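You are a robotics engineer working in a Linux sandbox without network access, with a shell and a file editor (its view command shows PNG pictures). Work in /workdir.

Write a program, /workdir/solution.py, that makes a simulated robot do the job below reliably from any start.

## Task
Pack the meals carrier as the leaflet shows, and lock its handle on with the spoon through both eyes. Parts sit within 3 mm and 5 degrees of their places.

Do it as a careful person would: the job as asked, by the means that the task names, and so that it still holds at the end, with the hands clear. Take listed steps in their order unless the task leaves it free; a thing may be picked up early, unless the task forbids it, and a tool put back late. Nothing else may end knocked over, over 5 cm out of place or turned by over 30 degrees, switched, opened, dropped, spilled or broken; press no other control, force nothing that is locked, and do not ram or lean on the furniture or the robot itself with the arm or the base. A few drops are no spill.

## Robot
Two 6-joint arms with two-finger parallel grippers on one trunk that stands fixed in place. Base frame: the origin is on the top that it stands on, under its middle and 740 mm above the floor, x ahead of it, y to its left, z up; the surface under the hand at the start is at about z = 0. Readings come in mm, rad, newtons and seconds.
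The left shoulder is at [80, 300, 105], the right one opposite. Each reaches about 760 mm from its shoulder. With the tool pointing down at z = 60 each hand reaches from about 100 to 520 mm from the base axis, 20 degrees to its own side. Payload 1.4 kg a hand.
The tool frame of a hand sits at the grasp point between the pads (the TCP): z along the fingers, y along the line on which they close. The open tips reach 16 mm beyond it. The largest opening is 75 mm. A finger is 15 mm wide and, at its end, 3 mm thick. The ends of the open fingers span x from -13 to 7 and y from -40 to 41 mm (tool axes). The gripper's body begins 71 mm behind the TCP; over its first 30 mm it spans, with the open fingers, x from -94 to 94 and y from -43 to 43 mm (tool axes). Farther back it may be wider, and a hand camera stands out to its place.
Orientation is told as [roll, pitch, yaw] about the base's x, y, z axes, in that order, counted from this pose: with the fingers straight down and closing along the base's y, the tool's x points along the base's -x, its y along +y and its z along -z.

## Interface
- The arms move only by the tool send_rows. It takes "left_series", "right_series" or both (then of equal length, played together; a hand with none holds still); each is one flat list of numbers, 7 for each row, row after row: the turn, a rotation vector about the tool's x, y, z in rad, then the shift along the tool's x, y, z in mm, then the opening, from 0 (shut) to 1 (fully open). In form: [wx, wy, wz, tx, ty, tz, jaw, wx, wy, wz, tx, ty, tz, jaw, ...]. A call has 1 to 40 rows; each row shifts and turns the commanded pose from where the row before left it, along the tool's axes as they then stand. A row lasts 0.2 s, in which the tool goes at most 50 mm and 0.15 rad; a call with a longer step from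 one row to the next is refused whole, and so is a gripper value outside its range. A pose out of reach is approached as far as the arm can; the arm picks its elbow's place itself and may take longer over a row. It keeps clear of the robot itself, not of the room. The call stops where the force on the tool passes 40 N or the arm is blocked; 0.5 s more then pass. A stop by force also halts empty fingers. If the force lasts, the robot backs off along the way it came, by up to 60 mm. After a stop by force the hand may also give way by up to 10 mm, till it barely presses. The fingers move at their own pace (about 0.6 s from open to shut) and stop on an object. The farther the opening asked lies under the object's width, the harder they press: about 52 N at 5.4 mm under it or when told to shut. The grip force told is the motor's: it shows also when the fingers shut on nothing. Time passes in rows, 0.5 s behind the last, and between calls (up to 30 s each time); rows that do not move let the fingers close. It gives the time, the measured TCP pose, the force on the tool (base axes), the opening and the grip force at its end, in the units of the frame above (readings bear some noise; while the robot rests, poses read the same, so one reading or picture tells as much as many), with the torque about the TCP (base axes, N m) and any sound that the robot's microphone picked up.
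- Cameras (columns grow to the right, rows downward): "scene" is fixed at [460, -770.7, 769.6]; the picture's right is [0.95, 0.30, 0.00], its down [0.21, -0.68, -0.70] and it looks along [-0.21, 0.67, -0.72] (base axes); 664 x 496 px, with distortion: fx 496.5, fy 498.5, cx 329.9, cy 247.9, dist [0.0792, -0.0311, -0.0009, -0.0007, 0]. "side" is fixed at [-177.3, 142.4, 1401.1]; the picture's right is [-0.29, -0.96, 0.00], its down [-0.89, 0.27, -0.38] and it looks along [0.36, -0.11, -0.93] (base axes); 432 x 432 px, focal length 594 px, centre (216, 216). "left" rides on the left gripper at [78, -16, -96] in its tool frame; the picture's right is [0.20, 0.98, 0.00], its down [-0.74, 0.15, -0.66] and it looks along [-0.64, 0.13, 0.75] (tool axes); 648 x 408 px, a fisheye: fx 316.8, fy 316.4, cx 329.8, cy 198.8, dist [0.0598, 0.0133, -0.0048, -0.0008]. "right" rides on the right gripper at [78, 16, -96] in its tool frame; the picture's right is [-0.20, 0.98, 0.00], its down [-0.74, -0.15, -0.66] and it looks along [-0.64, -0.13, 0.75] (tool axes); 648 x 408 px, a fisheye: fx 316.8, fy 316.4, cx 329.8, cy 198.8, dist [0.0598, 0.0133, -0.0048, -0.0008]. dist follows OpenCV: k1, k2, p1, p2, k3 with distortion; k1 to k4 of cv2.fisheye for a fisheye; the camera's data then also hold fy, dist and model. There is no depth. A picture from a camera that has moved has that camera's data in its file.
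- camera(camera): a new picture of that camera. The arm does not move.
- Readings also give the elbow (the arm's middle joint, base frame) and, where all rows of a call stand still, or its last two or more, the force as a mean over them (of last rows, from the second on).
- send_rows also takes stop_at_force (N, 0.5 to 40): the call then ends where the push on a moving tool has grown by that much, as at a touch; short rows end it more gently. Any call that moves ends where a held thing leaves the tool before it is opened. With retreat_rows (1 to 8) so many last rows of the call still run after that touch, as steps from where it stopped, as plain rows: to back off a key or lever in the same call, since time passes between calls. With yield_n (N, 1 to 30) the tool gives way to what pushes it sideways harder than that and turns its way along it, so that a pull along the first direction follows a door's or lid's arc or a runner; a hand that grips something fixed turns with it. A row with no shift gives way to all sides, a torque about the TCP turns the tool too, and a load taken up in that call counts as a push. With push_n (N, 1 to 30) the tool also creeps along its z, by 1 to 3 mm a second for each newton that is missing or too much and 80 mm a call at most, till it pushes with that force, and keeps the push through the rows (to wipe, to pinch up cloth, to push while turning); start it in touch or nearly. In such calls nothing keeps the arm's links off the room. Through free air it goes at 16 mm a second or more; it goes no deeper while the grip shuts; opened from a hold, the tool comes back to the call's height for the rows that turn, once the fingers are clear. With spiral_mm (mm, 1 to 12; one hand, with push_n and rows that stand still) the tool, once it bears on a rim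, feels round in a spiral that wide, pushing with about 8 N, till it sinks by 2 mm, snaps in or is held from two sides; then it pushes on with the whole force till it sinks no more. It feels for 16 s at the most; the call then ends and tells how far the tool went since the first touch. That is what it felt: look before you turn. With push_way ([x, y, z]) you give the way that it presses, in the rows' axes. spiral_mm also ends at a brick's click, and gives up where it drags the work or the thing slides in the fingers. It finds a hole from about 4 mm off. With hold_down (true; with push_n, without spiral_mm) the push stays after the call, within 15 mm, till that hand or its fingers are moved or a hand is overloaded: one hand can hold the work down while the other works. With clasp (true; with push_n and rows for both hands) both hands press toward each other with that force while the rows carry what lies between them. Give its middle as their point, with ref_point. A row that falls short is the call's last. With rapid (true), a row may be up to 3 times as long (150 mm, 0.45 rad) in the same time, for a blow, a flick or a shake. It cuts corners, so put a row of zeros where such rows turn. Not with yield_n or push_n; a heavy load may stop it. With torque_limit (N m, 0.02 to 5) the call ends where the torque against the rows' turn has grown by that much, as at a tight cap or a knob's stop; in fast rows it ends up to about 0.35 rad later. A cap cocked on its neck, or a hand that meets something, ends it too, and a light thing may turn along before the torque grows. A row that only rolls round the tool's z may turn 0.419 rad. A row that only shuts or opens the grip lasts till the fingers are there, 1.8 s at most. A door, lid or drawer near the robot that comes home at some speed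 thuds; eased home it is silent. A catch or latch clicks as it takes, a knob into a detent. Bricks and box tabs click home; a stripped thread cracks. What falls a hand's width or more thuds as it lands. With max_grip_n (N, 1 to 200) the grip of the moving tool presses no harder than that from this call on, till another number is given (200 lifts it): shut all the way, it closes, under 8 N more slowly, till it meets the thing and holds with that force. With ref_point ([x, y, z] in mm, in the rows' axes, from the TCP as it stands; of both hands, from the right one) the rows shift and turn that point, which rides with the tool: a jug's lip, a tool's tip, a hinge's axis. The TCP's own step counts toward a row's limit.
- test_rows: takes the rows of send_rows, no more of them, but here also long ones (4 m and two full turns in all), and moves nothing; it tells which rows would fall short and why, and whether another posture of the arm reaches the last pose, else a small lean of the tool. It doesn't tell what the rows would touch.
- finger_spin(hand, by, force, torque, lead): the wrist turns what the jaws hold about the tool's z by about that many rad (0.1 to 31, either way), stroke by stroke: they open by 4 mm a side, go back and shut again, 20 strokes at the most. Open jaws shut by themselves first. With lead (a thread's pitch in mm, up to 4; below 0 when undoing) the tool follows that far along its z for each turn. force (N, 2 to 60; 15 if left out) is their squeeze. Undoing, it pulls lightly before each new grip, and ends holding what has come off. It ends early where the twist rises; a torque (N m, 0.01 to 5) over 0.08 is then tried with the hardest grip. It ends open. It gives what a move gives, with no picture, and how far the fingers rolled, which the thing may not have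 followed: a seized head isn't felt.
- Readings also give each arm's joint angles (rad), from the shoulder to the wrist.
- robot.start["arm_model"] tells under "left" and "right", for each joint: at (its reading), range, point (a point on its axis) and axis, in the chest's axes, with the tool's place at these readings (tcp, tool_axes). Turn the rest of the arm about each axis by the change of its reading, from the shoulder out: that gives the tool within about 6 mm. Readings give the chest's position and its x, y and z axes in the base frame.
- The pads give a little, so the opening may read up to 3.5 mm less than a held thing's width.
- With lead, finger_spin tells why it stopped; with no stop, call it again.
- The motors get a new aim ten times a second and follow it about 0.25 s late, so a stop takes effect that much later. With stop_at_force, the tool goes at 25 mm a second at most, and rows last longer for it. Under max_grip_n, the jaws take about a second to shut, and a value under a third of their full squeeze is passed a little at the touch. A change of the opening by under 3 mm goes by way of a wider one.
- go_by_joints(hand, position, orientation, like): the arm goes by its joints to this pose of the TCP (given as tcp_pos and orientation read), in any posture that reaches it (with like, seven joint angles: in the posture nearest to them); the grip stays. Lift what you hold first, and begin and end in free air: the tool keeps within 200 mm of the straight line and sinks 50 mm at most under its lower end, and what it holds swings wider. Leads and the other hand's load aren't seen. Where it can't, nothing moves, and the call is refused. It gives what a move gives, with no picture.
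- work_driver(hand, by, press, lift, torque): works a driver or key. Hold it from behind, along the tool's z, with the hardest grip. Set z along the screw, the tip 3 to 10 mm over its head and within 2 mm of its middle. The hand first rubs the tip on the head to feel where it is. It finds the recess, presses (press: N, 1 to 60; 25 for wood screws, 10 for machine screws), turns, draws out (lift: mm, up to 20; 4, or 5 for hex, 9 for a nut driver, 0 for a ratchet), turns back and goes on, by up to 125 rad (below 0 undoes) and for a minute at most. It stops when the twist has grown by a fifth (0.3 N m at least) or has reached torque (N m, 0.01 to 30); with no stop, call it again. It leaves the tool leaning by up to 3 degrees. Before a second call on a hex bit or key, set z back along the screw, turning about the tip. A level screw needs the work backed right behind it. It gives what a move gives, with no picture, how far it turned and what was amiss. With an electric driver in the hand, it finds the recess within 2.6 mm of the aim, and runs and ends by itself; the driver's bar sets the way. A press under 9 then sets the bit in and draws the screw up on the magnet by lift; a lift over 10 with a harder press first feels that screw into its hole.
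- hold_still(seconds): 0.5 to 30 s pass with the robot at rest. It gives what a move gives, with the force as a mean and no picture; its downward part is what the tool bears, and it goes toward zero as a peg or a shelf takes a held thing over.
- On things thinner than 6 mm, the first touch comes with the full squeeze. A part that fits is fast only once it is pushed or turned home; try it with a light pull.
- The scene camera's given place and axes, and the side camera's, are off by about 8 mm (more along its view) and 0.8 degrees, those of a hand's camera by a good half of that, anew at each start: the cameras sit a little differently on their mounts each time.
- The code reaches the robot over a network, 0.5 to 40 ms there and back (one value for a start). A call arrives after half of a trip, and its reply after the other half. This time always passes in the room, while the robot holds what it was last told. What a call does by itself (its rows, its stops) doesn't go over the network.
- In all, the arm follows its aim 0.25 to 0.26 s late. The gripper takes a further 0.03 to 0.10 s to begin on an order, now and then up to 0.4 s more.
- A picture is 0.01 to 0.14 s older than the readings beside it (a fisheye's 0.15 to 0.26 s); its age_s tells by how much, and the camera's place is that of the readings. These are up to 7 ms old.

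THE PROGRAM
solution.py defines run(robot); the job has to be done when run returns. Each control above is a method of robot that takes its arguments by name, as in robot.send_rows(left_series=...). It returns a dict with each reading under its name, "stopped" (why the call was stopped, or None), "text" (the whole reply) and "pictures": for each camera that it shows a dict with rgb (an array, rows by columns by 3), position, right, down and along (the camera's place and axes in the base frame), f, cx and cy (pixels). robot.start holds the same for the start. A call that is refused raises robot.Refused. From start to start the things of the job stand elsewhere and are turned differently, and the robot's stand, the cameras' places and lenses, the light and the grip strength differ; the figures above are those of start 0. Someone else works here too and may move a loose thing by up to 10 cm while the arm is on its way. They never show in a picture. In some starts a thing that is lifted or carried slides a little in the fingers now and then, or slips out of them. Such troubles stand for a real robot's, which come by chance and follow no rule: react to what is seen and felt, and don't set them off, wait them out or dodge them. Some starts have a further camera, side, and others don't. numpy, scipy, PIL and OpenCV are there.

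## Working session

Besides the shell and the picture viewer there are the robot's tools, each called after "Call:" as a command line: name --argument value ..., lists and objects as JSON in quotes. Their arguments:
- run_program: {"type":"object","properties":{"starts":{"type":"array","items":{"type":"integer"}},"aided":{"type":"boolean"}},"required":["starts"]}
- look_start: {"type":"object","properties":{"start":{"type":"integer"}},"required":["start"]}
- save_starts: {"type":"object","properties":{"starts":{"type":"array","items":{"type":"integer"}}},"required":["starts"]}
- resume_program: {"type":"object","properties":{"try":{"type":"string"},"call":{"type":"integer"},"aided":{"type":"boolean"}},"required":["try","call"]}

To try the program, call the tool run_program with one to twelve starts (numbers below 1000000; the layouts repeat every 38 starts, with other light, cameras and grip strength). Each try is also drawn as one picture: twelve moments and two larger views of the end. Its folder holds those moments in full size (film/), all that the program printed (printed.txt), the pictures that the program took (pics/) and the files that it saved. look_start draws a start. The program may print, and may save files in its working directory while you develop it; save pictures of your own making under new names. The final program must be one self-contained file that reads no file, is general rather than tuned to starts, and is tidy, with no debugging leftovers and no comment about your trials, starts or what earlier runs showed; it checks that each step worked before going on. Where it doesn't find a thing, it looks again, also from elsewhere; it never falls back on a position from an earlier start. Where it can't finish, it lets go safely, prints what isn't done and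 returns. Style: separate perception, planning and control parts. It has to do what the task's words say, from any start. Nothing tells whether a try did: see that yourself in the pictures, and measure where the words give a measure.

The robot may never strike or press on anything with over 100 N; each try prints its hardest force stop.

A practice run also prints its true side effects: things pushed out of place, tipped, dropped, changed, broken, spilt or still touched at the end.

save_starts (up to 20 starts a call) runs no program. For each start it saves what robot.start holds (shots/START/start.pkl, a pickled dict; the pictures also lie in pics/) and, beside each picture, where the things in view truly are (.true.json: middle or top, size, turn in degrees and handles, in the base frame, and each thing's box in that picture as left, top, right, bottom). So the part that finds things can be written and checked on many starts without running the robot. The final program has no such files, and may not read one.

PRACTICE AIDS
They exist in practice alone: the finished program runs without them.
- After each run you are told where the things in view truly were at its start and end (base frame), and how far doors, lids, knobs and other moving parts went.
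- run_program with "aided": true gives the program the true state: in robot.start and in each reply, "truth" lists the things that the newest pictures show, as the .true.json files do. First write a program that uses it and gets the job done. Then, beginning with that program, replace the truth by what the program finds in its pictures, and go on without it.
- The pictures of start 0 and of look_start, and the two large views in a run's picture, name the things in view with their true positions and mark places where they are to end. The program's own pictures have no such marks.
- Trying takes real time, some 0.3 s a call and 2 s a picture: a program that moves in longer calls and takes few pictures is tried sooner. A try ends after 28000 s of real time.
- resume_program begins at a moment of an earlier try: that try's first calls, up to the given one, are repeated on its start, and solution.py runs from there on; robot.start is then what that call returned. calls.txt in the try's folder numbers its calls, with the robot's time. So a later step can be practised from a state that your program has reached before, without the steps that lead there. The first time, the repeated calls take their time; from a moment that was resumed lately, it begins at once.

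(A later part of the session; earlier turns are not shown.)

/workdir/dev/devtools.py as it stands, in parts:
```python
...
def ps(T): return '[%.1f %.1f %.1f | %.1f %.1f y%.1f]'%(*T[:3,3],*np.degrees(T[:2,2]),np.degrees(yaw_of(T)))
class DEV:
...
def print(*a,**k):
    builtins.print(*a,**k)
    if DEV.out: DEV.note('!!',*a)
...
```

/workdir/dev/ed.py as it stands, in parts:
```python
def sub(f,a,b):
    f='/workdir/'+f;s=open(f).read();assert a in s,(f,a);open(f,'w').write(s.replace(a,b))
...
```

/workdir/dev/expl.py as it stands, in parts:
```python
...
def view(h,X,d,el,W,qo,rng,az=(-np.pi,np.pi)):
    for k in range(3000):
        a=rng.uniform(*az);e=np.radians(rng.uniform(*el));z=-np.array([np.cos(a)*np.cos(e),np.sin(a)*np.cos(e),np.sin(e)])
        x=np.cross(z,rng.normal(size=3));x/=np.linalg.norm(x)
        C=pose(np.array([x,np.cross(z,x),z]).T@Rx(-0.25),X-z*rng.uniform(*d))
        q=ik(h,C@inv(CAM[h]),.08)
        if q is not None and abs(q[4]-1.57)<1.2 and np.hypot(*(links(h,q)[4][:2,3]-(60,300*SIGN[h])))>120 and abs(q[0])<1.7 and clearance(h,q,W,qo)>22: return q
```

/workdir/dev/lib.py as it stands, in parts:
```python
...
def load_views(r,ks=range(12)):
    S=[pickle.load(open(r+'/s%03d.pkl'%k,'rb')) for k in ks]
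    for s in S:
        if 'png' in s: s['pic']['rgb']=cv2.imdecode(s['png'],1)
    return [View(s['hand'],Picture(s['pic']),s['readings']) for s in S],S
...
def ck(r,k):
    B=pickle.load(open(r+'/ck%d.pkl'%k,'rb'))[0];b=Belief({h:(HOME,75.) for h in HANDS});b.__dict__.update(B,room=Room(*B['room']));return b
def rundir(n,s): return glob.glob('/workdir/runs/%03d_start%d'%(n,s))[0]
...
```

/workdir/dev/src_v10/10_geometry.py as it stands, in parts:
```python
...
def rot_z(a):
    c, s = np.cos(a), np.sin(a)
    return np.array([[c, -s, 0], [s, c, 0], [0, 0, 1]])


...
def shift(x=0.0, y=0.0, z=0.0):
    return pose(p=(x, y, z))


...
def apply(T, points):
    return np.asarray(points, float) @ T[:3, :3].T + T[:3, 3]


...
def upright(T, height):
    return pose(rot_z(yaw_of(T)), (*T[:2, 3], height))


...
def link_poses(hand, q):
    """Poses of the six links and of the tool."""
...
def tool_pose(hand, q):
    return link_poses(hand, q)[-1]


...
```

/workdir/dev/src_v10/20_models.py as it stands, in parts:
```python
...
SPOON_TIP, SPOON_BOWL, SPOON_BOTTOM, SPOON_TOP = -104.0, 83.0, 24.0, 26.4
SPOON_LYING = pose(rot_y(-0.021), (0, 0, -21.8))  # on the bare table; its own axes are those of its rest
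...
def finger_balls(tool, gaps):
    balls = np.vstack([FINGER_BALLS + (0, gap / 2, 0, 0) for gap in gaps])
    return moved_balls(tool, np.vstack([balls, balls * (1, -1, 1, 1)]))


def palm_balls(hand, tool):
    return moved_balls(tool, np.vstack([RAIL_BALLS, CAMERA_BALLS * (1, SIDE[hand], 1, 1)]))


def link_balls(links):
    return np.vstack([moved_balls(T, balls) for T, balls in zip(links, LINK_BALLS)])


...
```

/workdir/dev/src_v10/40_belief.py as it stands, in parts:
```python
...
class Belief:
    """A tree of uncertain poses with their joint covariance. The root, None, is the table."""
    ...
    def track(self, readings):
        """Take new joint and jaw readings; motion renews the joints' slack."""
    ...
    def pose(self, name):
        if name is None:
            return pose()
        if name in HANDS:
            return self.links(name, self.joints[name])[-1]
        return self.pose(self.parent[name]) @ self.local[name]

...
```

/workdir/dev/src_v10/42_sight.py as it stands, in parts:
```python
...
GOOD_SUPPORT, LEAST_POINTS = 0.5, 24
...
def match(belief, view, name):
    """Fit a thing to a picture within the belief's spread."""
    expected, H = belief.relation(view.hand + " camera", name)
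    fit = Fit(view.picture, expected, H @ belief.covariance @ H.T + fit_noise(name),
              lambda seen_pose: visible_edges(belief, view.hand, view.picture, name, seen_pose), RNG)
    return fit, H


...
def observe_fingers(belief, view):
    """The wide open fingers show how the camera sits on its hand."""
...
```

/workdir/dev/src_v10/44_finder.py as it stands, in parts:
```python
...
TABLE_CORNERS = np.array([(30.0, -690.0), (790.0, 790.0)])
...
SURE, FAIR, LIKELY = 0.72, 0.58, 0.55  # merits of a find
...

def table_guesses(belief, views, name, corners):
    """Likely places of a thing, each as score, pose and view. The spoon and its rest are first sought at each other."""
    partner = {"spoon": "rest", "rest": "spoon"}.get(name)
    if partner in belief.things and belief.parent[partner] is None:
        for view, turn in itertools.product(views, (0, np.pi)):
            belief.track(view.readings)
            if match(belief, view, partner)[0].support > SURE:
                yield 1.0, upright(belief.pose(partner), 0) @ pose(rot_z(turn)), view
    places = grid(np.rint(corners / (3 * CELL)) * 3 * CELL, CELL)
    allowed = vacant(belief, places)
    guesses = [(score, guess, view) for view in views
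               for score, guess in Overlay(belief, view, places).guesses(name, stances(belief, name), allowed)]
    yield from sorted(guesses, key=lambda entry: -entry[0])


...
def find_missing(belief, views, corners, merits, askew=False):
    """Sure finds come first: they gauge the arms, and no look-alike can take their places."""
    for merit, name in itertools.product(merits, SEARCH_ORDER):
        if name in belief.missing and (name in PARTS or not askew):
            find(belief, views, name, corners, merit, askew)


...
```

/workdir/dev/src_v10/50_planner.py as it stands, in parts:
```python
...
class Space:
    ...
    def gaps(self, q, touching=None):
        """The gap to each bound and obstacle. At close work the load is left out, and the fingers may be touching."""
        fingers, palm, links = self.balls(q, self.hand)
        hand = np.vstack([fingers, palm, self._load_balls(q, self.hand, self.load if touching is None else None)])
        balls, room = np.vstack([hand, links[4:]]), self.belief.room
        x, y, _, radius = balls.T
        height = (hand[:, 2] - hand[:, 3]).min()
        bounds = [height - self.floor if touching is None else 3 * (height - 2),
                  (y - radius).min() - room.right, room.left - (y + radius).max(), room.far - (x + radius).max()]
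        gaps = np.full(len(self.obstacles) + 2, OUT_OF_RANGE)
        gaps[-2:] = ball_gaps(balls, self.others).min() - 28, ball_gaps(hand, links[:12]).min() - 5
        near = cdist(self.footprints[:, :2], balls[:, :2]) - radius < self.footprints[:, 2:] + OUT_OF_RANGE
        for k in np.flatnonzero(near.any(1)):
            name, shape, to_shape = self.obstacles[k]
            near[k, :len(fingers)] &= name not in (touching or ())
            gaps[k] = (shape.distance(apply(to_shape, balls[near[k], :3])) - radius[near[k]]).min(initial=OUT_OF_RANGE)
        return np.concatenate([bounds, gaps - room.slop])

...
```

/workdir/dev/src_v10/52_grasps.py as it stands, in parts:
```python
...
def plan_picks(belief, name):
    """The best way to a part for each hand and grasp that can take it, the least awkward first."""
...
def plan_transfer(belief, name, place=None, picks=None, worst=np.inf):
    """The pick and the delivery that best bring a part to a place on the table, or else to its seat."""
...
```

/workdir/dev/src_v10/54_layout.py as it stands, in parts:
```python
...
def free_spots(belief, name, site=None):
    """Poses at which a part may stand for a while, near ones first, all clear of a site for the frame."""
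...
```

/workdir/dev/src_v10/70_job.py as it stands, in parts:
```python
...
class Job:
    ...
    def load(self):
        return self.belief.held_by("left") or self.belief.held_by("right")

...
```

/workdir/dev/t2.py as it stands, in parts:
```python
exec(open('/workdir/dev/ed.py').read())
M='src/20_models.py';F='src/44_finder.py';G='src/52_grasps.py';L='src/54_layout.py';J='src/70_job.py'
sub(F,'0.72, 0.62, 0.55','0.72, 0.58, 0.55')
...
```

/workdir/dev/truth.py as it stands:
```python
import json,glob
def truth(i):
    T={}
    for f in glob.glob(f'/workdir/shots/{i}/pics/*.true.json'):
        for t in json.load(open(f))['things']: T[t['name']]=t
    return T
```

```bash
cd /workdir && export OMP_NUM_THREADS=1 OPENBLAS_NUM_THREADS=1 && python - <<'E'
exec(open('dev/ed.py').read())
sub('src/44_finder.py','''def table_guesses(belief, views, name, corners):''','''def clearest_views(belief, views, name):
    def clearness(view):
        belief.track(view.readings)
        fit, _ = match(belief, view, name)
        return len(fit.points) * (fit.support - GOOD_SUPPORT)

    return sorted(views, key=clearness, reverse=True)


def table_guesses(belief, views, name, corners):''')
sub('src/44_finder.py','''        for view, turn in itertools.product(views, (0, np.pi)):
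            belief.track(view.readings)
            if match(belief, view, partner)[0].support > SURE:
                yield 1.0, upright(belief.pose(partner), 0) @ pose(rot_z(turn)), view
''','''        for view, turn in itertools.product(clearest_views(belief, views, partner)[:2], (0, np.pi)):
            yield 1.0, upright(belief.pose(partner), 0) @ pose(rot_z(turn)), view
''')
sub('src/50_planner.py','''3 * (height - 2),''','''np.interp(height, (-2, 2.5, 10), (0, 2.5, 24)),''')
E
cat > dev/t.py <<'E'
exec(open('/workdir/dev/lib.py').read())
r=rundir(27,169)
V,S=load_views(r,range(20))
print([(s['hand'][0],int(s['t'])) for s in S])
b=Belief(V[0].readings)
for v in V[:2]: b.track(v.readings);observe_fingers(b,v)
DEV.truth=S[-1]['truth']
DEV.quiet=True
b.track(V[13].readings);find_missing(b,V[:14],TABLE_CORNERS,(SURE,));print(b.missing)
DEV.quiet=False
find_missing(b,V[:14],TABLE_CORNERS,(LIKELY,))
print(ps(b.pose('spoon')),ps(b.pose('rest')),DEV.truth['locking spoon'])
E
python dev/t.py; grep -n "spoon" runs/027_start173/trace.txt | grep "TRUE\|FOUND" | head -3 | cut -c1-400;  grep -n "spoon" runs/027_start177/trace.txt | grep "TRUE\|FOUND" | tail -2 | cut -c1-400; ls runs/027_start173/ck* runs/027_start177/ck* | xargs -n1 basename | tr '\n' ' '
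```

```text
[('l', 7), ('r', 9), ('l', 15), ('r', 20), ('l', 24), ('r', 30), ('l', 36), ('r', 40), ('l', 46), ('r', 55), ('l', 63), ('r', 73), ('l', 82), ('r', 86), ('l', 122), ('l', 126), ('l', 130), ('l', 139), ('l', 149), ('r', 149)]
['rice tin', 'cup', 'spoon', 'rest']
  guess cup s0.57 (438,225) m0.78 t0.66 f-0.97/48
  guess rest s0.39 (438,-30) m0.67
  guess rest s0.34 (435,-30) m0.65
  guess rest s0.29 (525,405) m0.12
  guess rest s0.28 (171,-606) m0.32
  guess rest s0.27 (453,399) m0.10
  guess rest s0.26 (162,-576) m0.00
  guess spoon s1.00 (440,-27) m0.54
  guess spoon s1.00 (440,-27) m0.82
  guess rice tin s0.57 (210,336) m0.69 t0.96 f-2.35/49
  guess rice tin s0.51 (210,339) m0.69 t0.96 f-2.30/49
  guess rice tin s0.37 (528,504) m0.00 t0.95
  guess rice tin s0.32 (516,519) m0.00 t0.96
  guess rice tin s0.22 (177,-519) m0.00
  guess rice tin s0.21 (171,-498) m0.00
[438.6 -31.5 0.0 | 0.0 0.0 y-95.2] [440.0 -27.6 0.0 | 0.0 0.0 y84.8] {'name': 'locking spoon', 'centre': [438.0, -30.0, 24.0], 'size': [208.0, 29.0, 7.0], 'yaw': -95.0, 'tilt': 0, 'foot_top_z': [20.0, 27.0]}
89:  66 FOUND frame(193,67,146)~2 rice (381,226,0)~2 dal t(209,-98,0)~2 curry(220,413,0)~3 empty(297,-364,0)~2 cup(353,-23,0)~1 lid(587,360,0)~2 handl(392,94,2)~1 spoon(456,-176,-107)~1 rest(456,-174,72)~1 leafl(649,7,-94)~1 missing []
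120: 145 FOUND frame(192,68,169)~2 rice (381,226,0)~2 dal t(209,-98,0)~2 curry(221,413,0)~3 empty(297,-364,0)~2 cup(353,-23,0)~1 lid(587,360,0)~2 handl(392,94,2)~1 spoon(455,-176,-107)~1 rest(456,-174,72)~1 leafl(649,7,-94)~1 missing []
708: 694 FOUND frame(230,138,-119)~1 rice (230,138,80)~2 dal t(229,139,20)~2 curry(230,139,-109)~1 empty(229,138,70)~2 cup(230,138,-9)~2 lid(230,138,-39)~1 handl(325,106,33)~1 spoon(455,-176,-107)~1 rest(456,-174,72)~1 leafl(649,7,-94)~0 missing []
864:1072 FOUND frame(289,49,62)~1 rice (288,50,22)~1 dal t(288,50,22)~1 curry(288,49,-117)~0 empty(288,49,72)~1 cup(289,50,122)~1 lid(290,48,-37)~1 handl(187,-380,175)~2 spoon(454,-199,-102)~2 rest(454,-197,77)~2 leafl(628,-66,-97)~1 missing []
1032:1243 FOUND frame(289,48,62)~1 rice (288,49,22)~2 dal t(288,49,22)~1 curry(288,48,-117)~1 empty(288,48,72)~1 cup(289,49,122)~1 lid(290,48,-37)~2 handl(289,49,-117)~1 spoon(217,-144,-140)~2 rest(454,-197,77)~2 leafl(628,-66,-97)~1 missing []
ck0.pkl ck1.pkl ck10.pkl ck11.pkl ck12.pkl ck13.pkl ck14.pkl ck15.pkl ck16.pkl ck17.pkl ck18.pkl ck19.pkl ck2.pkl ck3.pkl ck4.pkl ck5.pkl ck6.pkl ck7.pkl ck8.pkl ck9.pkl ck0.pkl ck1.pkl ck10.pkl ck11.pkl ck12.pkl ck13.pkl ck14.pkl ck15.pkl ck16.pkl ck17.pkl ck18.pkl ck19.pkl ck2.pkl ck20.pkl ck21.pkl ck22.pkl ck23.pkl ck24.pkl ck25.pkl ck3.pkl ck4.pkl ck5.pkl ck6.pkl ck7.pkl ck8.pkl ck9.pkl 
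```

```bash
cd /workdir && export OMP_NUM_THREADS=1 OPENBLAS_NUM_THREADS=1 && cat > dev/t.py <<'E'
exec(open('/workdir/dev/lib.py').read())
for s,k in ((173,19),(177,25)):
    r=rundir(27,s);b=ck(r,k);T=pickle.load(open(r+'/ck%d.pkl'%k,'rb'))[6]
    print(s,ps(b.pose('spoon')),b.parent['spoon'],T['locking spoon'], apply(b.pose('spoon'),[(SPOON_BOWL,0,SPOON_TOP),(SPOON_TIP,0,SPOON_TOP)]))
    for snap_ in (0,1):
        if snap_:
            P=b.pose('spoon');b.local['spoon']=upright(P@shift(z=SPOON_TOP),0)@SPOON_LYING
        t=time.time();P=plan_picks(b,'spoon');print(len(P),[(p.hand[0],round(p.cost,1)) for p in P])
        tr=plan_transfer(b,'spoon',None,P);print('seat',tr.cost,time.time()-t)
        print('rest',[plan_transfer(b,'spoon',sp,P).cost for sp in free_spots(b,'spoon')])
E
python dev/t.py; W=200 dev/tr 27 173 700 2000 2 | grep "guess spoon\|DROP\|!!" | head -30
```

```text
173 [374.8 -137.6 -22.1 | 1.0 1.1 y-132.0] None {'name': 'locking spoon', 'centre': [375.0, -135.0, 2.0], 'size': [208.0, 29.0, 7.0], 'yaw': -132.0, 'tilt': 1, 'foot_top_z': [-4.0, 8.0]} [[ 319.67 -198.75    6.4 ]
 [ 444.78  -59.85    1.68]]
6 [('r', np.float64(5.9)), ('r', np.float64(6.0)), ('r', np.float64(6.1)), ('r', np.float64(6.3)), ('r', np.float64(6.4)), ('r', np.float64(6.8))]
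seat 6.686226384416113 0.17014336585998535
rest [inf, np.float64(6.5799040028647005)]
6 [('r', np.float64(6.0)), ('r', np.float64(6.1)), ('r', np.float64(6.1)), ('r', np.float64(6.3)), ('r', np.float64(6.4)), ('r', np.float64(6.9))]
seat 6.726156265718602 0.16901898384094238
rest [inf, np.float64(6.631623097108123)]
177 [217.1 -144.0 -23.4 | 0.6 0.6 y-140.9] None {'name': 'locking spoon', 'centre': [218.0, -142.0, 2.0], 'size': [208.0, 29.0, 7.0], 'yaw': -141.0, 'tilt': 1, 'foot_top_z': [-4.0, 8.0]} [[ 152.96 -196.12    4.24]
 [ 298.03  -78.14    1.5 ]]
2 [('r', np.float64(11.4)), ('r', np.float64(11.6))]
seat inf 0.14519667625427246
rest [inf, np.float64(12.032058962183255)]
3 [('r', np.float64(10.1)), ('r', np.float64(10.3)), ('r', np.float64(10.8))]
seat 13.401904999453782 0.15303444862365723
rest [inf, np.float64(10.778108197056556)]
 780 !! REPLY t=779.5 None {'heard': 'thud'}
 780 !! DROP spoon t=779 row 6/30 [ 337. -139. 154.]
 780 !! Setback: dropped
 783 guess spoon s1.00 (456,-174) m0.00
 783 guess spoon s1.00 (456,-174) m0.36
 783 guess spoon s0.51 (378,-138) m0.61
 783 guess spoon s0.26 (405,-105) m0.38
 801 guess spoon s1.00 (456,-174) m0.00
 801 guess spoon s1.00 (456,-174) m0.00
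 801 guess spoon s1.00 (456,-174) m0.00
 801 guess spoon s1.00 (456,-174) m0.38
 801 guess spoon s0.52 (372,-138) m0.66
 801 guess spoon s0.39 (375,-138) m0.66
 825 guess spoon s1.00 (456,-174) m0.00
 825 guess spoon s1.00 (456,-174) m0.00
 825 guess spoon s1.00 (456,-174) m0.00
 825 guess spoon s1.00 (456,-174) m0.43
 825 guess spoon s0.52 (372,-138) m0.68
 825 guess spoon s0.49 (375,-135) m0.68
 825 guess spoon s0.55 (377,-142) m0.68
 825 guess spoon s0.51 (372,-136) m0.68
 825 guess spoon s0.34 (516,-16) m0.48
 825 guess spoon s0.32 (343,-177) m0.00
 825 guess spoon s0.31 (511,-65) m0.47
 825 guess spoon s0.25 (452,-54) m0.00
 825 !! Setback: no hand can bring the spoon to its place
 825 !! Setback: no hand can bring the spoon to its place
 825 !! Setback: no hand can bring the spoon to its place
 825 !! Setback: no hand can bring the spoon to its place
 825 !! Setback: no hand can bring the spoon to its place
```

```bash
cd /workdir && export OMP_NUM_THREADS=1 OPENBLAS_NUM_THREADS=1 && cat > dev/t.py <<'E'
exec(open('/workdir/dev/lib.py').read())
rows=[]
for f in sorted(glob.glob('runs/02[0-9]_*/log.pkl')):
    try: L=pickle.load(open(f,'rb'))[0]
    except Exception as e: continue
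    for t,h,a,q,F,g,held in L:
        T=tool_pose(h,a);l=link_poses(h,a)
        B=np.vstack([finger_balls(T,[g]),palm_balls(h,T),link_balls(l)[8:]])
        rows.append((f.split('/')[1],t,h,a,q,F,(B[:,0]-B[:,3]).min(),(np.hypot(B[:,0],B[:,1])-B[:,3]).min(),held))
print(len(rows))
E=np.array([np.abs(r[3]-r[4]).max() for r in rows])
print(np.percentile(E,[50,90,99,99.9]))
for r,e in zip(rows,E):
    if e>0.055 and not r[8]: print(r[0],int(r[1]),r[2][0],r[3],r[4]-r[3],np.round(r[5]),int(r[6]),int(r[7]))
X=np.array([r[6] for r in rows]);print([(x,int((X<x).sum())) for x in (-100,-50,0,30,60)])
Q=np.array([r[3] for r in rows]);print([(x,int((Q[:,0]>x).sum())) for x in (1.2,1.4,1.6,1.8)],[(x,int((Q[:,0]<-x).sum())) for x in (1.2,1.4,1.6,1.8)])
E
python dev/t.py; cat runs/027_start172/printed.txt | cut -c1-250
```

```text
39009
[0.01 0.02 0.05 0.07]
023_start136 338 r [ 1.37 -0.44  2.19  0.97  1.77  0.39] [-0.   -0.03  0.03 -0.07  0.02 -0.02] [0. 0. 0.] 4 85
023_start136 340 r [ 1.37 -0.43  2.18  0.97  1.76  0.39] [-0.   -0.03  0.03 -0.06  0.02 -0.02] [0. 1. 0.] 5 84
023_start136 340 r [ 1.37 -0.41  2.21  0.97  1.75  0.4 ] [-0.   -0.03  0.03 -0.06  0.02 -0.02] [ 0. -1. -1.] 6 83
023_start136 341 r [ 1.37 -0.41  2.26  0.91  1.75  0.4 ] [-0.   -0.02  0.03 -0.06  0.03 -0.01] [0. 0. 0.] 6 83
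023_start136 343 r [ 1.37 -0.4   2.36  0.8   1.75  0.41] [-0.01 -0.01  0.02 -0.06  0.02 -0.02] [1. 1. 0.] 6 82
023_start136 344 r [ 1.37 -0.39  2.41  0.74  1.75  0.41] [-0.01 -0.01  0.02 -0.06  0.02 -0.02] [-0.  0.  0.] 5 82
023_start136 345 r [ 1.38 -0.39  2.43  0.71  1.75  0.41] [-0.01 -0.01  0.02 -0.07  0.02 -0.01] [ 0.  0. -0.] 5 82
023_start136 346 r [ 1.38 -0.38  2.46  0.68  1.75  0.41] [-0.01 -0.01  0.02 -0.07  0.02 -0.02] [ 0. -0.  0.] 5 81
023_start136 347 r [ 1.37 -0.4   2.43  0.72  1.75  0.41] [-0.01 -0.01  0.03 -0.07  0.02 -0.02] [0. 0. 0.] 5 83
023_start136 348 r [ 1.38 -0.41  2.4   0.75  1.75  0.41] [-0.01 -0.01  0.03 -0.07  0.02 -0.02] [1. 0. 1.] 5 82
023_start136 349 r [ 1.38 -0.39  2.43  0.71  1.75  0.41] [-0.01 -0.01  0.02 -0.07  0.02 -0.02] [-0.  0.  0.] 4 81
023_start136 350 r [ 1.38 -0.38  2.46  0.68  1.76  0.41] [-0.01 -0.01  0.02 -0.07  0.02 -0.02] [ 0. -0.  0.] 4 81
023_start136 351 r [ 1.38 -0.41  2.4   0.75  1.75  0.41] [-0.01 -0.01  0.03 -0.07  0.02 -0.03] [-1.  1.  0.] 4 81
023_start136 352 r [ 1.38 -0.39  2.43  0.71  1.75  0.41] [-0.01 -0.02  0.02 -0.07  0.02 -0.02] [-0.  1. -0.] 4 81
023_start136 353 r [ 1.38 -0.38  2.46  0.68  1.75  0.41] [-0.01 -0.02  0.02 -0.07  0.02 -0.03] [ 1. -0. -0.] 4 82
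023_start136 354 r [ 1.38 -0.4   2.4   0.75  1.75  0.41] [-0.01 -0.01  0.03 -0.08  0.02 -0.03] [ 0. -0.  0.] 4 81
023_start136 355 r [ 1.38 -0.39  2.43  0.72  1.75  0.41] [-0.01 -0.01  0.02 -0.07  0.02 -0.03] [-0.  1.  1.] 4 81
023_start136 356 r [ 1.38 -0.38  2.46  0.68  1.75  0.42] [-0.01 -0.01  0.02 -0.07  0.02 -0.02] [0. 1. 0.] 3 80
023_start136 357 r [ 1.38 -0.41  2.4   0.75  1.75  0.41] [-0.01 -0.01  0.04 -0.08  0.02 -0.02] [ 0. -0. -0.] 4 82
023_start136 357 r [ 1.38 -0.39  2.43  0.72  1.75  0.42] [-0.01 -0.02  0.02 -0.07  0.02 -0.03] [-0. -1.  0.] 3 80
023_start136 358 r [ 1.38 -0.38  2.46  0.68  1.75  0.42] [-0.01 -0.01  0.02 -0.07  0.02 -0.03] [0. 1. 1.] 3 80
023_start136 359 r [ 1.37 -0.41  2.4   0.75  1.75  0.41] [-0.01 -0.01  0.03 -0.08  0.02 -0.02] [-0.  0. -0.] 5 82
023_start136 360 r [ 1.38 -0.39  2.43  0.72  1.75  0.41] [-0.01 -0.01  0.02 -0.06  0.02 -0.02] [ 0.  1. -0.] 4 81
023_start136 361 r [ 1.38 -0.38  2.46  0.68  1.75  0.41] [-0.01 -0.01  0.02 -0.06  0.03 -0.02] [-0. -0.  0.] 4 81
023_start136 362 r [ 1.38 -0.4   2.43  0.72  1.74  0.41] [-0.01 -0.01  0.03 -0.07  0.02 -0.02] [ 0. -1.  0.] 4 82
023_start136 363 r [ 1.38 -0.4   2.4   0.75  1.75  0.41] [-0.01 -0.01  0.03 -0.08  0.01 -0.03] [ 0. -1.  0.] 4 81
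023_start136 364 r [ 1.38 -0.39  2.43  0.72  1.75  0.42] [-0.01 -0.01  0.02 -0.07  0.02 -0.03] [-1. -0.  0.] 3 80
023_start136 365 r [ 1.38 -0.38  2.46  0.68  1.74  0.42] [-0.01 -0.01  0.02 -0.07  0.02 -0.02] [-1.  1.  0.] 3 81
023_start136 366 r [ 1.37 -0.41  2.4   0.75  1.75  0.41] [-0.01 -0.01  0.03 -0.08  0.02 -0.02] [-1.  0. -0.] 5 82
023_start136 367 r [ 1.38 -0.39  2.43  0.72  1.75  0.42] [-0.01 -0.01  0.02 -0.07  0.02 -0.02] [-0.  0. -1.] 3 80
023_start136 368 r [ 1.38 -0.38  2.46  0.68  1.74  0.41] [-0.01 -0.01  0.02 -0.07  0.03 -0.02] [0. 1. 1.] 4 81
023_start136 369 r [ 1.37 -0.41  2.4   0.75  1.74  0.41] [-0.   -0.01  0.03 -0.07  0.03 -0.02] [ 0. -0. -0.] 5 83
023_start136 370 r [ 1.37 -0.39  2.43  0.71  1.74  0.41] [-0.   -0.02  0.02 -0.06  0.02 -0.02] [0. 1. 0.] 5 82
023_start136 371 r [ 1.37 -0.38  2.46  0.68  1.75  0.41] [-0.01 -0.01  0.02 -0.07  0.02 -0.02] [-1. -0.  0.] 4 82
023_start136 372 r [ 1.37 -0.4   2.4   0.74  1.75  0.41] [-0.   -0.01  0.02 -0.07  0.02 -0.02] [-1. -1.  0.] 5 83
023_start136 373 r [ 1.37 -0.41  2.36  0.8   1.74  0.41] [-0.   -0.01  0.03 -0.07  0.03 -0.02] [ 0.  0. -0.] 5 83
023_start136 374 r [ 1.37 -0.42  2.31  0.86  1.74  0.4 ] [-0.   -0.01  0.03 -0.07  0.02 -0.02] [ 0. -2. -1.] 5 83
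023_start136 374 r [ 1.37 -0.41  2.26  0.91  1.75  0.4 ] [ 0.   -0.02  0.03 -0.07  0.02 -0.01] [-0.  0.  0.] 6 83
023_start136 375 r [ 1.37 -0.42  2.21  0.96  1.74  0.4 ] [-0.   -0.03  0.04 -0.07  0.03 -0.01] [ 0. -1. -1.] 6 84
023_start136 376 r [ 1.37 -0.41  2.15  1.01  1.75  0.4 ] [ 0.   -0.03  0.04 -0.06  0.02 -0.01] [ 0. -2. -2.] 6 84
023_start136 379 r [ 1.37 -0.31  2.1   1.04  1.9   0.72] [ 0.   -0.04  0.04 -0.07  0.02 -0.02] [-0. -0.  1.] -2 83
023_start136 380 r [ 1.36 -0.31  2.09  1.04  1.9   0.73] [ 0.   -0.04  0.04 -0.06  0.02 -0.01] [-0.  0. -1.] -2 84
023_start136 381 r [ 1.36 -0.28  2.12  1.03  1.88  0.74] [ 0.   -0.03  0.02 -0.06  0.03 -0.02] [-1. -0.  1.] -4 85
023_start136 383 r [ 1.37 -0.27  2.21  0.93  1.89  0.74] [-0.   -0.02  0.02 -0.06  0.03 -0.01] [-0.  1.  1.] -5 82
023_start136 385 r [ 1.38 -0.27  2.32  0.81  1.88  0.75] [-0.   -0.01  0.02 -0.06  0.02 -0.02] [0. 2. 1.] -7 81
023_start136 386 r [ 1.38 -0.25  2.34  0.78  1.88  0.75] [-0.01 -0.01  0.01 -0.06  0.02 -0.02] [-1.  1.  0.] -7 81
023_start136 387 r [ 1.38 -0.25  2.36  0.75  1.88  0.75] [-0.01 -0.01  0.01 -0.06  0.02 -0.02] [0. 0. 0.] -8 80
023_start136 388 r [ 1.38 -0.27  2.31  0.82  1.89  0.74] [-0.01 -0.01  0.03 -0.08  0.01 -0.02] [ 0. -1.  1.] -7 79
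023_start136 389 r [ 1.38 -0.26  2.34  0.79  1.89  0.75] [-0.01 -0.01  0.02 -0.07  0.02 -0.02] [ 0.  0. -0.] -8 79
023_start136 390 r [ 1.38 -0.25  2.36  0.75  1.89  0.75] [-0.01 -0.01  0.02 -0.07  0.02 -0.02] [1. 0. 0.] -9 78
023_start136 391 r [ 1.39 -0.27  2.31  0.82  1.88  0.75] [-0.01 -0.01  0.03 -0.07  0.02 -0.02] [ 0. -0. -1.] -9 78
023_start136 392 r [ 1.39 -0.26  2.34  0.78  1.88  0.75] [-0.01 -0.01  0.01 -0.06  0.02 -0.02] [-0.  1. -0.] -9 78
023_start136 393 r [ 1.38 -0.25  2.36  0.75  1.88  0.76] [-0.   -0.01  0.01 -0.06  0.03 -0.02] [ 0. -1. -0.] -9 79
023_start136 394 r [ 1.38 -0.28  2.31  0.82  1.88  0.75] [-0.01 -0.    0.02 -0.07  0.02 -0.02] [-0. -0. -0.] -8 80
023_start136 395 r [ 1.38 -0.26  2.34  0.78  1.88  0.75] [-0.01 -0.02  0.02 -0.06  0.02 -0.02] [0. 1. 0.] -9 78
023_start136 396 r [ 1.38 -0.25  2.36  0.75  1.88  0.75] [-0.01 -0.01  0.01 -0.06  0.02 -0.02] [0. 0. 1.] -9 79
023_start136 397 r [ 1.38 -0.28  2.31  0.82  1.89  0.74] [-0.01 -0.01  0.02 -0.07  0.02 -0.02] [ 1.  0. -1.] -8 79
023_start136 398 r [ 1.38 -0.26  2.34  0.78  1.88  0.75] [-0.01 -0.02  0.02 -0.07  0.02 -0.02] [-0.  0.  1.] -8 80
023_start136 398 r [ 1.39 -0.25  2.36  0.75  1.88  0.75] [-0.01 -0.01  0.01 -0.06  0.02 -0.02] [ 0. -0. -1.] -9 78
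023_start136 399 r [ 1.38 -0.28  2.31  0.82  1.89  0.74] [-0.01 -0.01  0.03 -0.07  0.02 -0.02] [-1.  0.  0.] -8 79
023_start136 400 r [ 1.39 -0.26  2.34  0.78  1.88  0.75] [-0.01 -0.02  0.01 -0.07  0.02 -0.02] [0. 0. 0.] -9 78
023_start136 401 r [ 1.38 -0.25  2.36  0.75  1.89  0.75] [-0.   -0.01  0.02 -0.07  0.02 -0.02] [-1.  1.  1.] -8 79
023_start136 402 r [ 1.38 -0.28  2.31  0.82  1.88  0.75] [-0.01 -0.    0.02 -0.07  0.02 -0.02] [-0.  0. -0.] -8 80
023_start136 403 r [ 1.38 -0.26  2.34  0.78  1.89  0.75] [-0.01 -0.02  0.02 -0.06  0.02 -0.02] [-0. -0.  0.] -9 78
023_start136 404 r [ 1.38 -0.25  2.36  0.75  1.88  0.75] [-0.01 -0.02  0.01 -0.06  0.02 -0.02] [-1.  0.  0.] -9 79
023_start136 405 r [ 1.38 -0.27  2.33  0.79  1.89  0.75] [-0.01 -0.01  0.03 -0.07  0.02 -0.02] [-0.  0.  0.] -8 78
023_start136 406 r [ 1.38 -0.28  2.31  0.82  1.88  0.75] [-0.01 -0.01  0.03 -0.07  0.03 -0.01] [-1. -1.  0.] -8 80
023_start136 407 r [ 1.38 -0.26  2.34  0.78  1.88  0.75] [-0.01 -0.01  0.01 -0.06  0.03 -0.01] [0. 1. 1.] -8 79
023_start136 408 r [ 1.38 -0.25  2.36  0.75  1.88  0.75] [-0.01 -0.02  0.02 -0.07  0.03 -0.02] [-0.  0.  1.] -8 79
023_start136 409 r [ 1.38 -0.27  2.31  0.82  1.88  0.75] [-0.01 -0.01  0.02 -0.07  0.02 -0.02] [-0.  0. -0.] -8 80
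023_start136 410 r [ 1.38 -0.26  2.34  0.78  1.89  0.75] [-0.01 -0.02  0.01 -0.06  0.02 -0.02] [1. 0. 0.] -8 79
023_start136 411 r [ 1.38 -0.25  2.36  0.75  1.89  0.76] [-0.01 -0.02  0.02 -0.07  0.02 -0.02] [-0.  0. -0.] -9 78
023_start136 412 r [ 1.38 -0.27  2.31  0.81  1.88  0.75] [-0.01 -0.01  0.03 -0.07  0.02 -0.02] [-0.  0. -0.] -7 80
023_start136 413 r [ 1.38 -0.28  2.27  0.87  1.88  0.75] [-0.01 -0.01  0.02 -0.07  0.02 -0.02] [-0. -1. -1.] -7 80
023_start136 414 r [ 1.38 -0.29  2.22  0.92  1.89  0.75] [-0.01 -0.02  0.03 -0.07  0.02 -0.02] [0. 0. 1.] -7 80
023_start136 415 r [ 1.37 -0.29  2.17  0.98  1.88  0.75] [-0.   -0.02  0.03 -0.06  0.02 -0.01] [ 1. -0.  1.] -7 81
023_start136 416 r [ 1.37 -0.29  2.12  1.03  1.89  0.74] [-0.   -0.03  0.04 -0.07  0.02 -0.01] [-0.  0.  0.] -6 82
023_start136 417 r [ 1.37 -0.29  2.07  1.08  1.88  0.74] [-0.   -0.03  0.04 -0.07  0.02 -0.01] [-0. -0. -0.] -5 83
023_start136 421 r [ 0.   -0.3   1.3   1.3   1.57  0.  ] [-0.07 -0.06  0.08 -0.06 -0.09 -0.01] [-1.  0. -1.] -37 254
024_start107 792 r [0.46 0.89 0.66 1.45 0.53 1.46] [-0.    0.02 -0.03 -0.09  0.   -0.01] [-3.  0. -1.] 251 302
027_start172 959 l [ 1.8  -0.92  2.39  1.08  2.45  1.82] [-0.01  0.   -0.01 -0.04 -0.01 -0.06] [ 0. -0. -0.] -39 88
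027_start172 976 l [ 1.8  -0.92  2.39  1.08  2.45  1.82] [ 0.02 -0.   -0.01 -0.01  0.02 -0.07] [ 1. -1.  1.] -39 88
027_start172 991 l [ 1.8  -0.92  2.39  1.08  2.45  1.82] [ 0.01 -0.   -0.01 -0.01  0.   -0.09] [ 3. -0. -0.] -39 88
027_start172 1019 l [ 1.85 -0.87  2.09  1.39  2.51  0.89] [ 0.02  0.01 -0.01 -0.06  0.01  0.01] [1. 0. 0.] -12 136
027_start172 1036 l [ 1.85 -0.87  2.09  1.39  2.51  0.89] [ 0.01 -0.    0.   -0.07 -0.01 -0.06] [-0.  0. -0.] -12 136
027_start172 1065 l [ 1.95 -0.93  2.33  1.33  2.66  1.94] [-0.02 -0.02  0.01 -0.06 -0.   -0.22] [2. 1. 0.] -28 110
027_start172 1080 l [ 1.95 -0.93  2.33  1.33  2.66  1.94] [-0.01 -0.02 -0.   -0.04 -0.01 -0.27] [ 4. -2.  2.] -28 110
[(-100, 405), (-50, 2559), (0, 10495), (30, 16100), (60, 21682)]
[(1.2, 3610), (1.4, 778), (1.6, 122), (1.8, 63)] [(1.2, 155), (1.4, 36), (1.6, 5), (1.8, 4)]
Setback: the dal tin does not sit right
REPLY t=461.4 None {'heard': 'thud'}
DROP empty tin t=461 row 18/25 [299.  61. 168.]
Setback: dropped
REPLY t=593.5 stopped in row 2 (right hand): the held thing left the tool; the commanded pose is now the measured one {'stopped in row 2 (right hand)': 'the held thing left the tool; the commanded pose is now the measured one'}
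Setback: the right arm stopped: stopped in row 2 (right hand): the held thing left the tool; the commanded pose is now the measured one
DROP cup t=618 row 4/19 [350.  79. 146.]
Setback: dropped
REPLY t=704.1 None {'heard': 'thud'}
DROP lid t=704 row 5/21 [404. 215. 195.]
Setback: dropped
REPLY t=750.5 stopped in row 2 (left hand): the held thing left the tool; the commanded pose is now the measured one {'stopped in row 2 (left hand)': 'the held thing left the tool; the commanded pose is now the measured one'}
Setback: the left arm stopped: stopped in row 2 (left hand): the held thing left the tool; the commanded pose is now the measured one
DROP handle t=834 row 9/17 [232.  92. 246.]
Setback: dropped
REPLY t=1036.0 stopped in row 22 (left hand): the arm was blocked; the commanded pose is now the measured one {'stopped in row 22 (left hand)': 'the arm was blocked; the commanded pose is now the measured one'}
Setback: the left arm stopped: stopped in row 22 (left hand): the arm was blocked; the commanded pose is now the measured one
Setback: the spoon does not sit right
The carrier is packed and locked.
END t=1284 real 2163 cpu 238 pics 231 calls 935
```

```bash
cd /workdir && export OMP_NUM_THREADS=1 OPENBLAS_NUM_THREADS=1 && cat > dev/t.py <<'E'
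exec(open('/workdir/dev/lib.py').read())
def wo(q):
    u,f,h=np.cumsum(q[1:4]);return 20+264*np.sin(u)+245*np.sin(f)-60*np.cos(f)+74*np.sin(h)
rows=[]
for f in sorted(glob.glob('runs/02[2-9]_*/log.pkl')):
    L=pickle.load(open(f,'rb'))[0];seen=set()
    for t,h,a,q,F,g,held in L:
        key=(h,tuple(a.round(1)))
        if key in seen: continue
        seen.add(key)
        if wo(a)<100 or abs(a[0])>1.55: rows.append((f.split('/')[1][:3]+'/'+f.split('start')[1][:-8],int(t),h[0],a,int(wo(a)),np.abs(q-a).max().round(2),held))
print(len(rows))
for r in sorted(rows,key=lambda r:r[3][0]):
    if abs(r[3][0])>1.5 or r[5]>0.03: print(*r)
E
python dev/t.py | cut -c1-110 | tail -60
```

```text
267
026/163 1260 l [-2.4  -0.46  1.97  1.45  1.49 -0.9 ] 158 0.01 None
024/145 1044 l [-1.86 -0.19  1.91  1.2   0.56  1.33] 238 0.02 None
026/107 583 l [-1.82 -0.38  1.61  1.33  1.79  1.91] 172 0.01 None
024/145 1702 l [-1.69 -0.47  1.95  1.31  0.78  1.  ] 163 0.01 None
026/107 630 l [-1.59 -0.33  1.54  1.37  0.93  1.1 ] 182 0.01 None
024/145 1223 l [-1.56 -0.11  1.53  1.35  0.82  1.36] 251 0.0 None
027/172 895 l [-0.27 -0.77  1.88  1.46  0.7  -1.66] 69 0.04 None
027/171 241 l [ 0.52 -0.75  1.94  1.17  0.96 -0.6 ] 96 0.04 frame
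023/116 148 l [ 1.26 -0.76  2.06  1.28  2.31  0.89] 97 0.04 frame
023/116 147 l [ 1.26 -0.75  2.03  1.3   2.31  0.89] 96 0.04 frame
023/116 145 l [ 1.26 -0.72  1.93  1.35  2.31  0.9 ] 95 0.04 frame
023/116 146 l [ 1.26 -0.74  2.    1.32  2.31  0.9 ] 96 0.04 frame
023/116 443 l [ 1.51 -0.82  1.92  1.13  1.95  1.37] 75 0.01 None
025/156 752 l [ 1.55 -0.86  2.16  1.1   2.29  0.35] 90 0.0 None
023/137 821 r [ 1.55 -0.37  1.74  1.45  1.83  0.63] 175 0.02 spoon
027/172 397 l [ 1.56 -0.69  2.2   1.07  1.81  0.32] 133 0.02 curry tin
024/73 566 r [ 1.56 -0.53  2.12  1.24  2.25 -1.91] 155 0.01 None
025/156 686 l [ 1.58 -0.79  2.12  1.41  2.45  1.48] 85 0.03 None
023/133 988 l [ 1.59 -0.59  2.09  1.34  2.4   0.56] 134 0.01 None
024/73 206 l [ 1.61 -0.69  2.41  0.61  1.85  0.26] 156 0.02 rice tin
027/172 538 l [ 1.61 -0.52  1.88  1.39  1.72  0.26] 144 0.01 empty tin
023/133 263 l [ 1.63 -0.53  2.17  1.32  1.38 -0.97] 149 0.0 None
025/153 373 l [ 1.63 -0.67  2.29  1.35  2.57 -1.83] 116 0.01 None
023/133 266 l [ 1.63 -0.52  2.28  1.22  1.38 -0.96] 152 0.0 None
023/133 268 l [ 1.64 -0.52  2.38  1.12  1.37 -0.97] 152 0.01 None
023/133 276 l [ 1.64 -0.53  2.42  1.04  1.39 -0.97] 152 0.01 dal tin
024/73 691 l [ 1.64 -0.61  2.07  1.24  2.44  1.61] 137 0.01 None
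027/172 537 l [ 1.64 -0.58  1.93  1.34  1.74  0.28] 133 0.01 empty tin
023/133 686 l [ 1.64 -1.11  2.46  0.45  2.57  0.84] 81 0.01 None
023/133 768 l [ 1.64 -0.74  1.99  1.29  2.53  0.81] 96 0.01 None
023/133 270 l [ 1.64 -0.52  2.46  1.03  1.37 -0.96] 152 0.01 None
027/172 396 l [ 1.64 -0.7   2.2   1.09  1.86  0.39] 128 0.02 curry tin
023/133 928 l [ 1.65 -0.75  2.15  0.88  2.54  1.17] 127 0.01 None
027/172 529 l [ 1.67 -0.65  1.99  1.29  1.78  0.3 ] 122 0.01 empty tin
027/171 1133 l [ 1.68 -0.99  2.32  0.59  2.4   0.86] 92 0.01 None
023/148 694 l [ 1.69 -1.17  2.55  0.19  2.02  0.53] 81 0.01 None
027/172 395 l [ 1.74 -0.68  2.18  1.13  1.92  0.48] 129 0.02 curry tin
027/172 386 l [ 1.76 -0.75  2.24  1.08  1.95  0.49] 119 0.01 curry tin
026/166 449 l [ 1.76 -0.75  2.17  1.18  2.26 -1.8 ] 110 0.01 None
024/133 659 l [ 1.8  -0.75  2.18  0.77  2.59  1.14] 133 0.01 None
023/137 819 l [ 1.8  -0.89  2.08  0.96  2.11  0.54] 82 0.01 None
027/172 959 l [ 1.8  -0.92  2.39  1.08  2.45  1.82] 89 0.06 None
024/73 744 l [ 1.81 -0.68  2.05  1.33  2.59  1.36] 113 0.01 None
027/172 1019 l [ 1.85 -0.87  2.09  1.39  2.51  0.89] 65 0.06 None
027/170 1264 l [ 1.85 -0.82  2.04  1.41  2.59  0.88] 71 0.03 None
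027/172 1036 l [ 1.86 -0.87  2.09  1.32  2.5   0.84] 69 0.02 None
027/172 1106 l [ 1.9  -0.62  2.01  1.43  2.56  0.64] 119 0.03 None
024/133 703 l [ 1.9  -0.5   2.03  1.46  2.47  0.67] 146 0.01 None
023/148 212 l [ 1.91 -0.55  2.22  1.24  2.26  1.07] 149 0.01 None
027/172 1065 l [ 1.95 -0.93  2.33  1.33  2.66  1.94] 69 0.22 None
023/148 742 l [ 1.96 -0.49  1.88  1.37  2.57  0.98] 153 0.01 None
023/137 867 l [ 1.97 -0.69  2.02  1.26  2.46  0.56] 114 0.01 None
027/175 1092 l [ 1.98 -0.94  2.18  0.77  2.36  0.64] 86 0.01 None
023/116 279 l [ 2.05 -0.41  2.24  1.29  2.27  1.51] 168 0.01 None
027/172 335 l [ 2.07 -0.29  2.45  1.41  2.42 -1.03] 150 0.01 None
023/116 684 l [ 2.07 -0.83  2.13  1.01  2.64  1.04] 100 0.02 None
023/148 736 l [ 2.18 -0.67  2.24  1.35  2.64 -1.74] 116 0.01 None
023/137 812 l [ 2.37 -0.71  2.11  1.44  2.61 -1.83] 101 0.01 None
027/175 439 l [ 2.46 -0.78  2.46  1.13  2.66  1.74] 108 0.02 None
```

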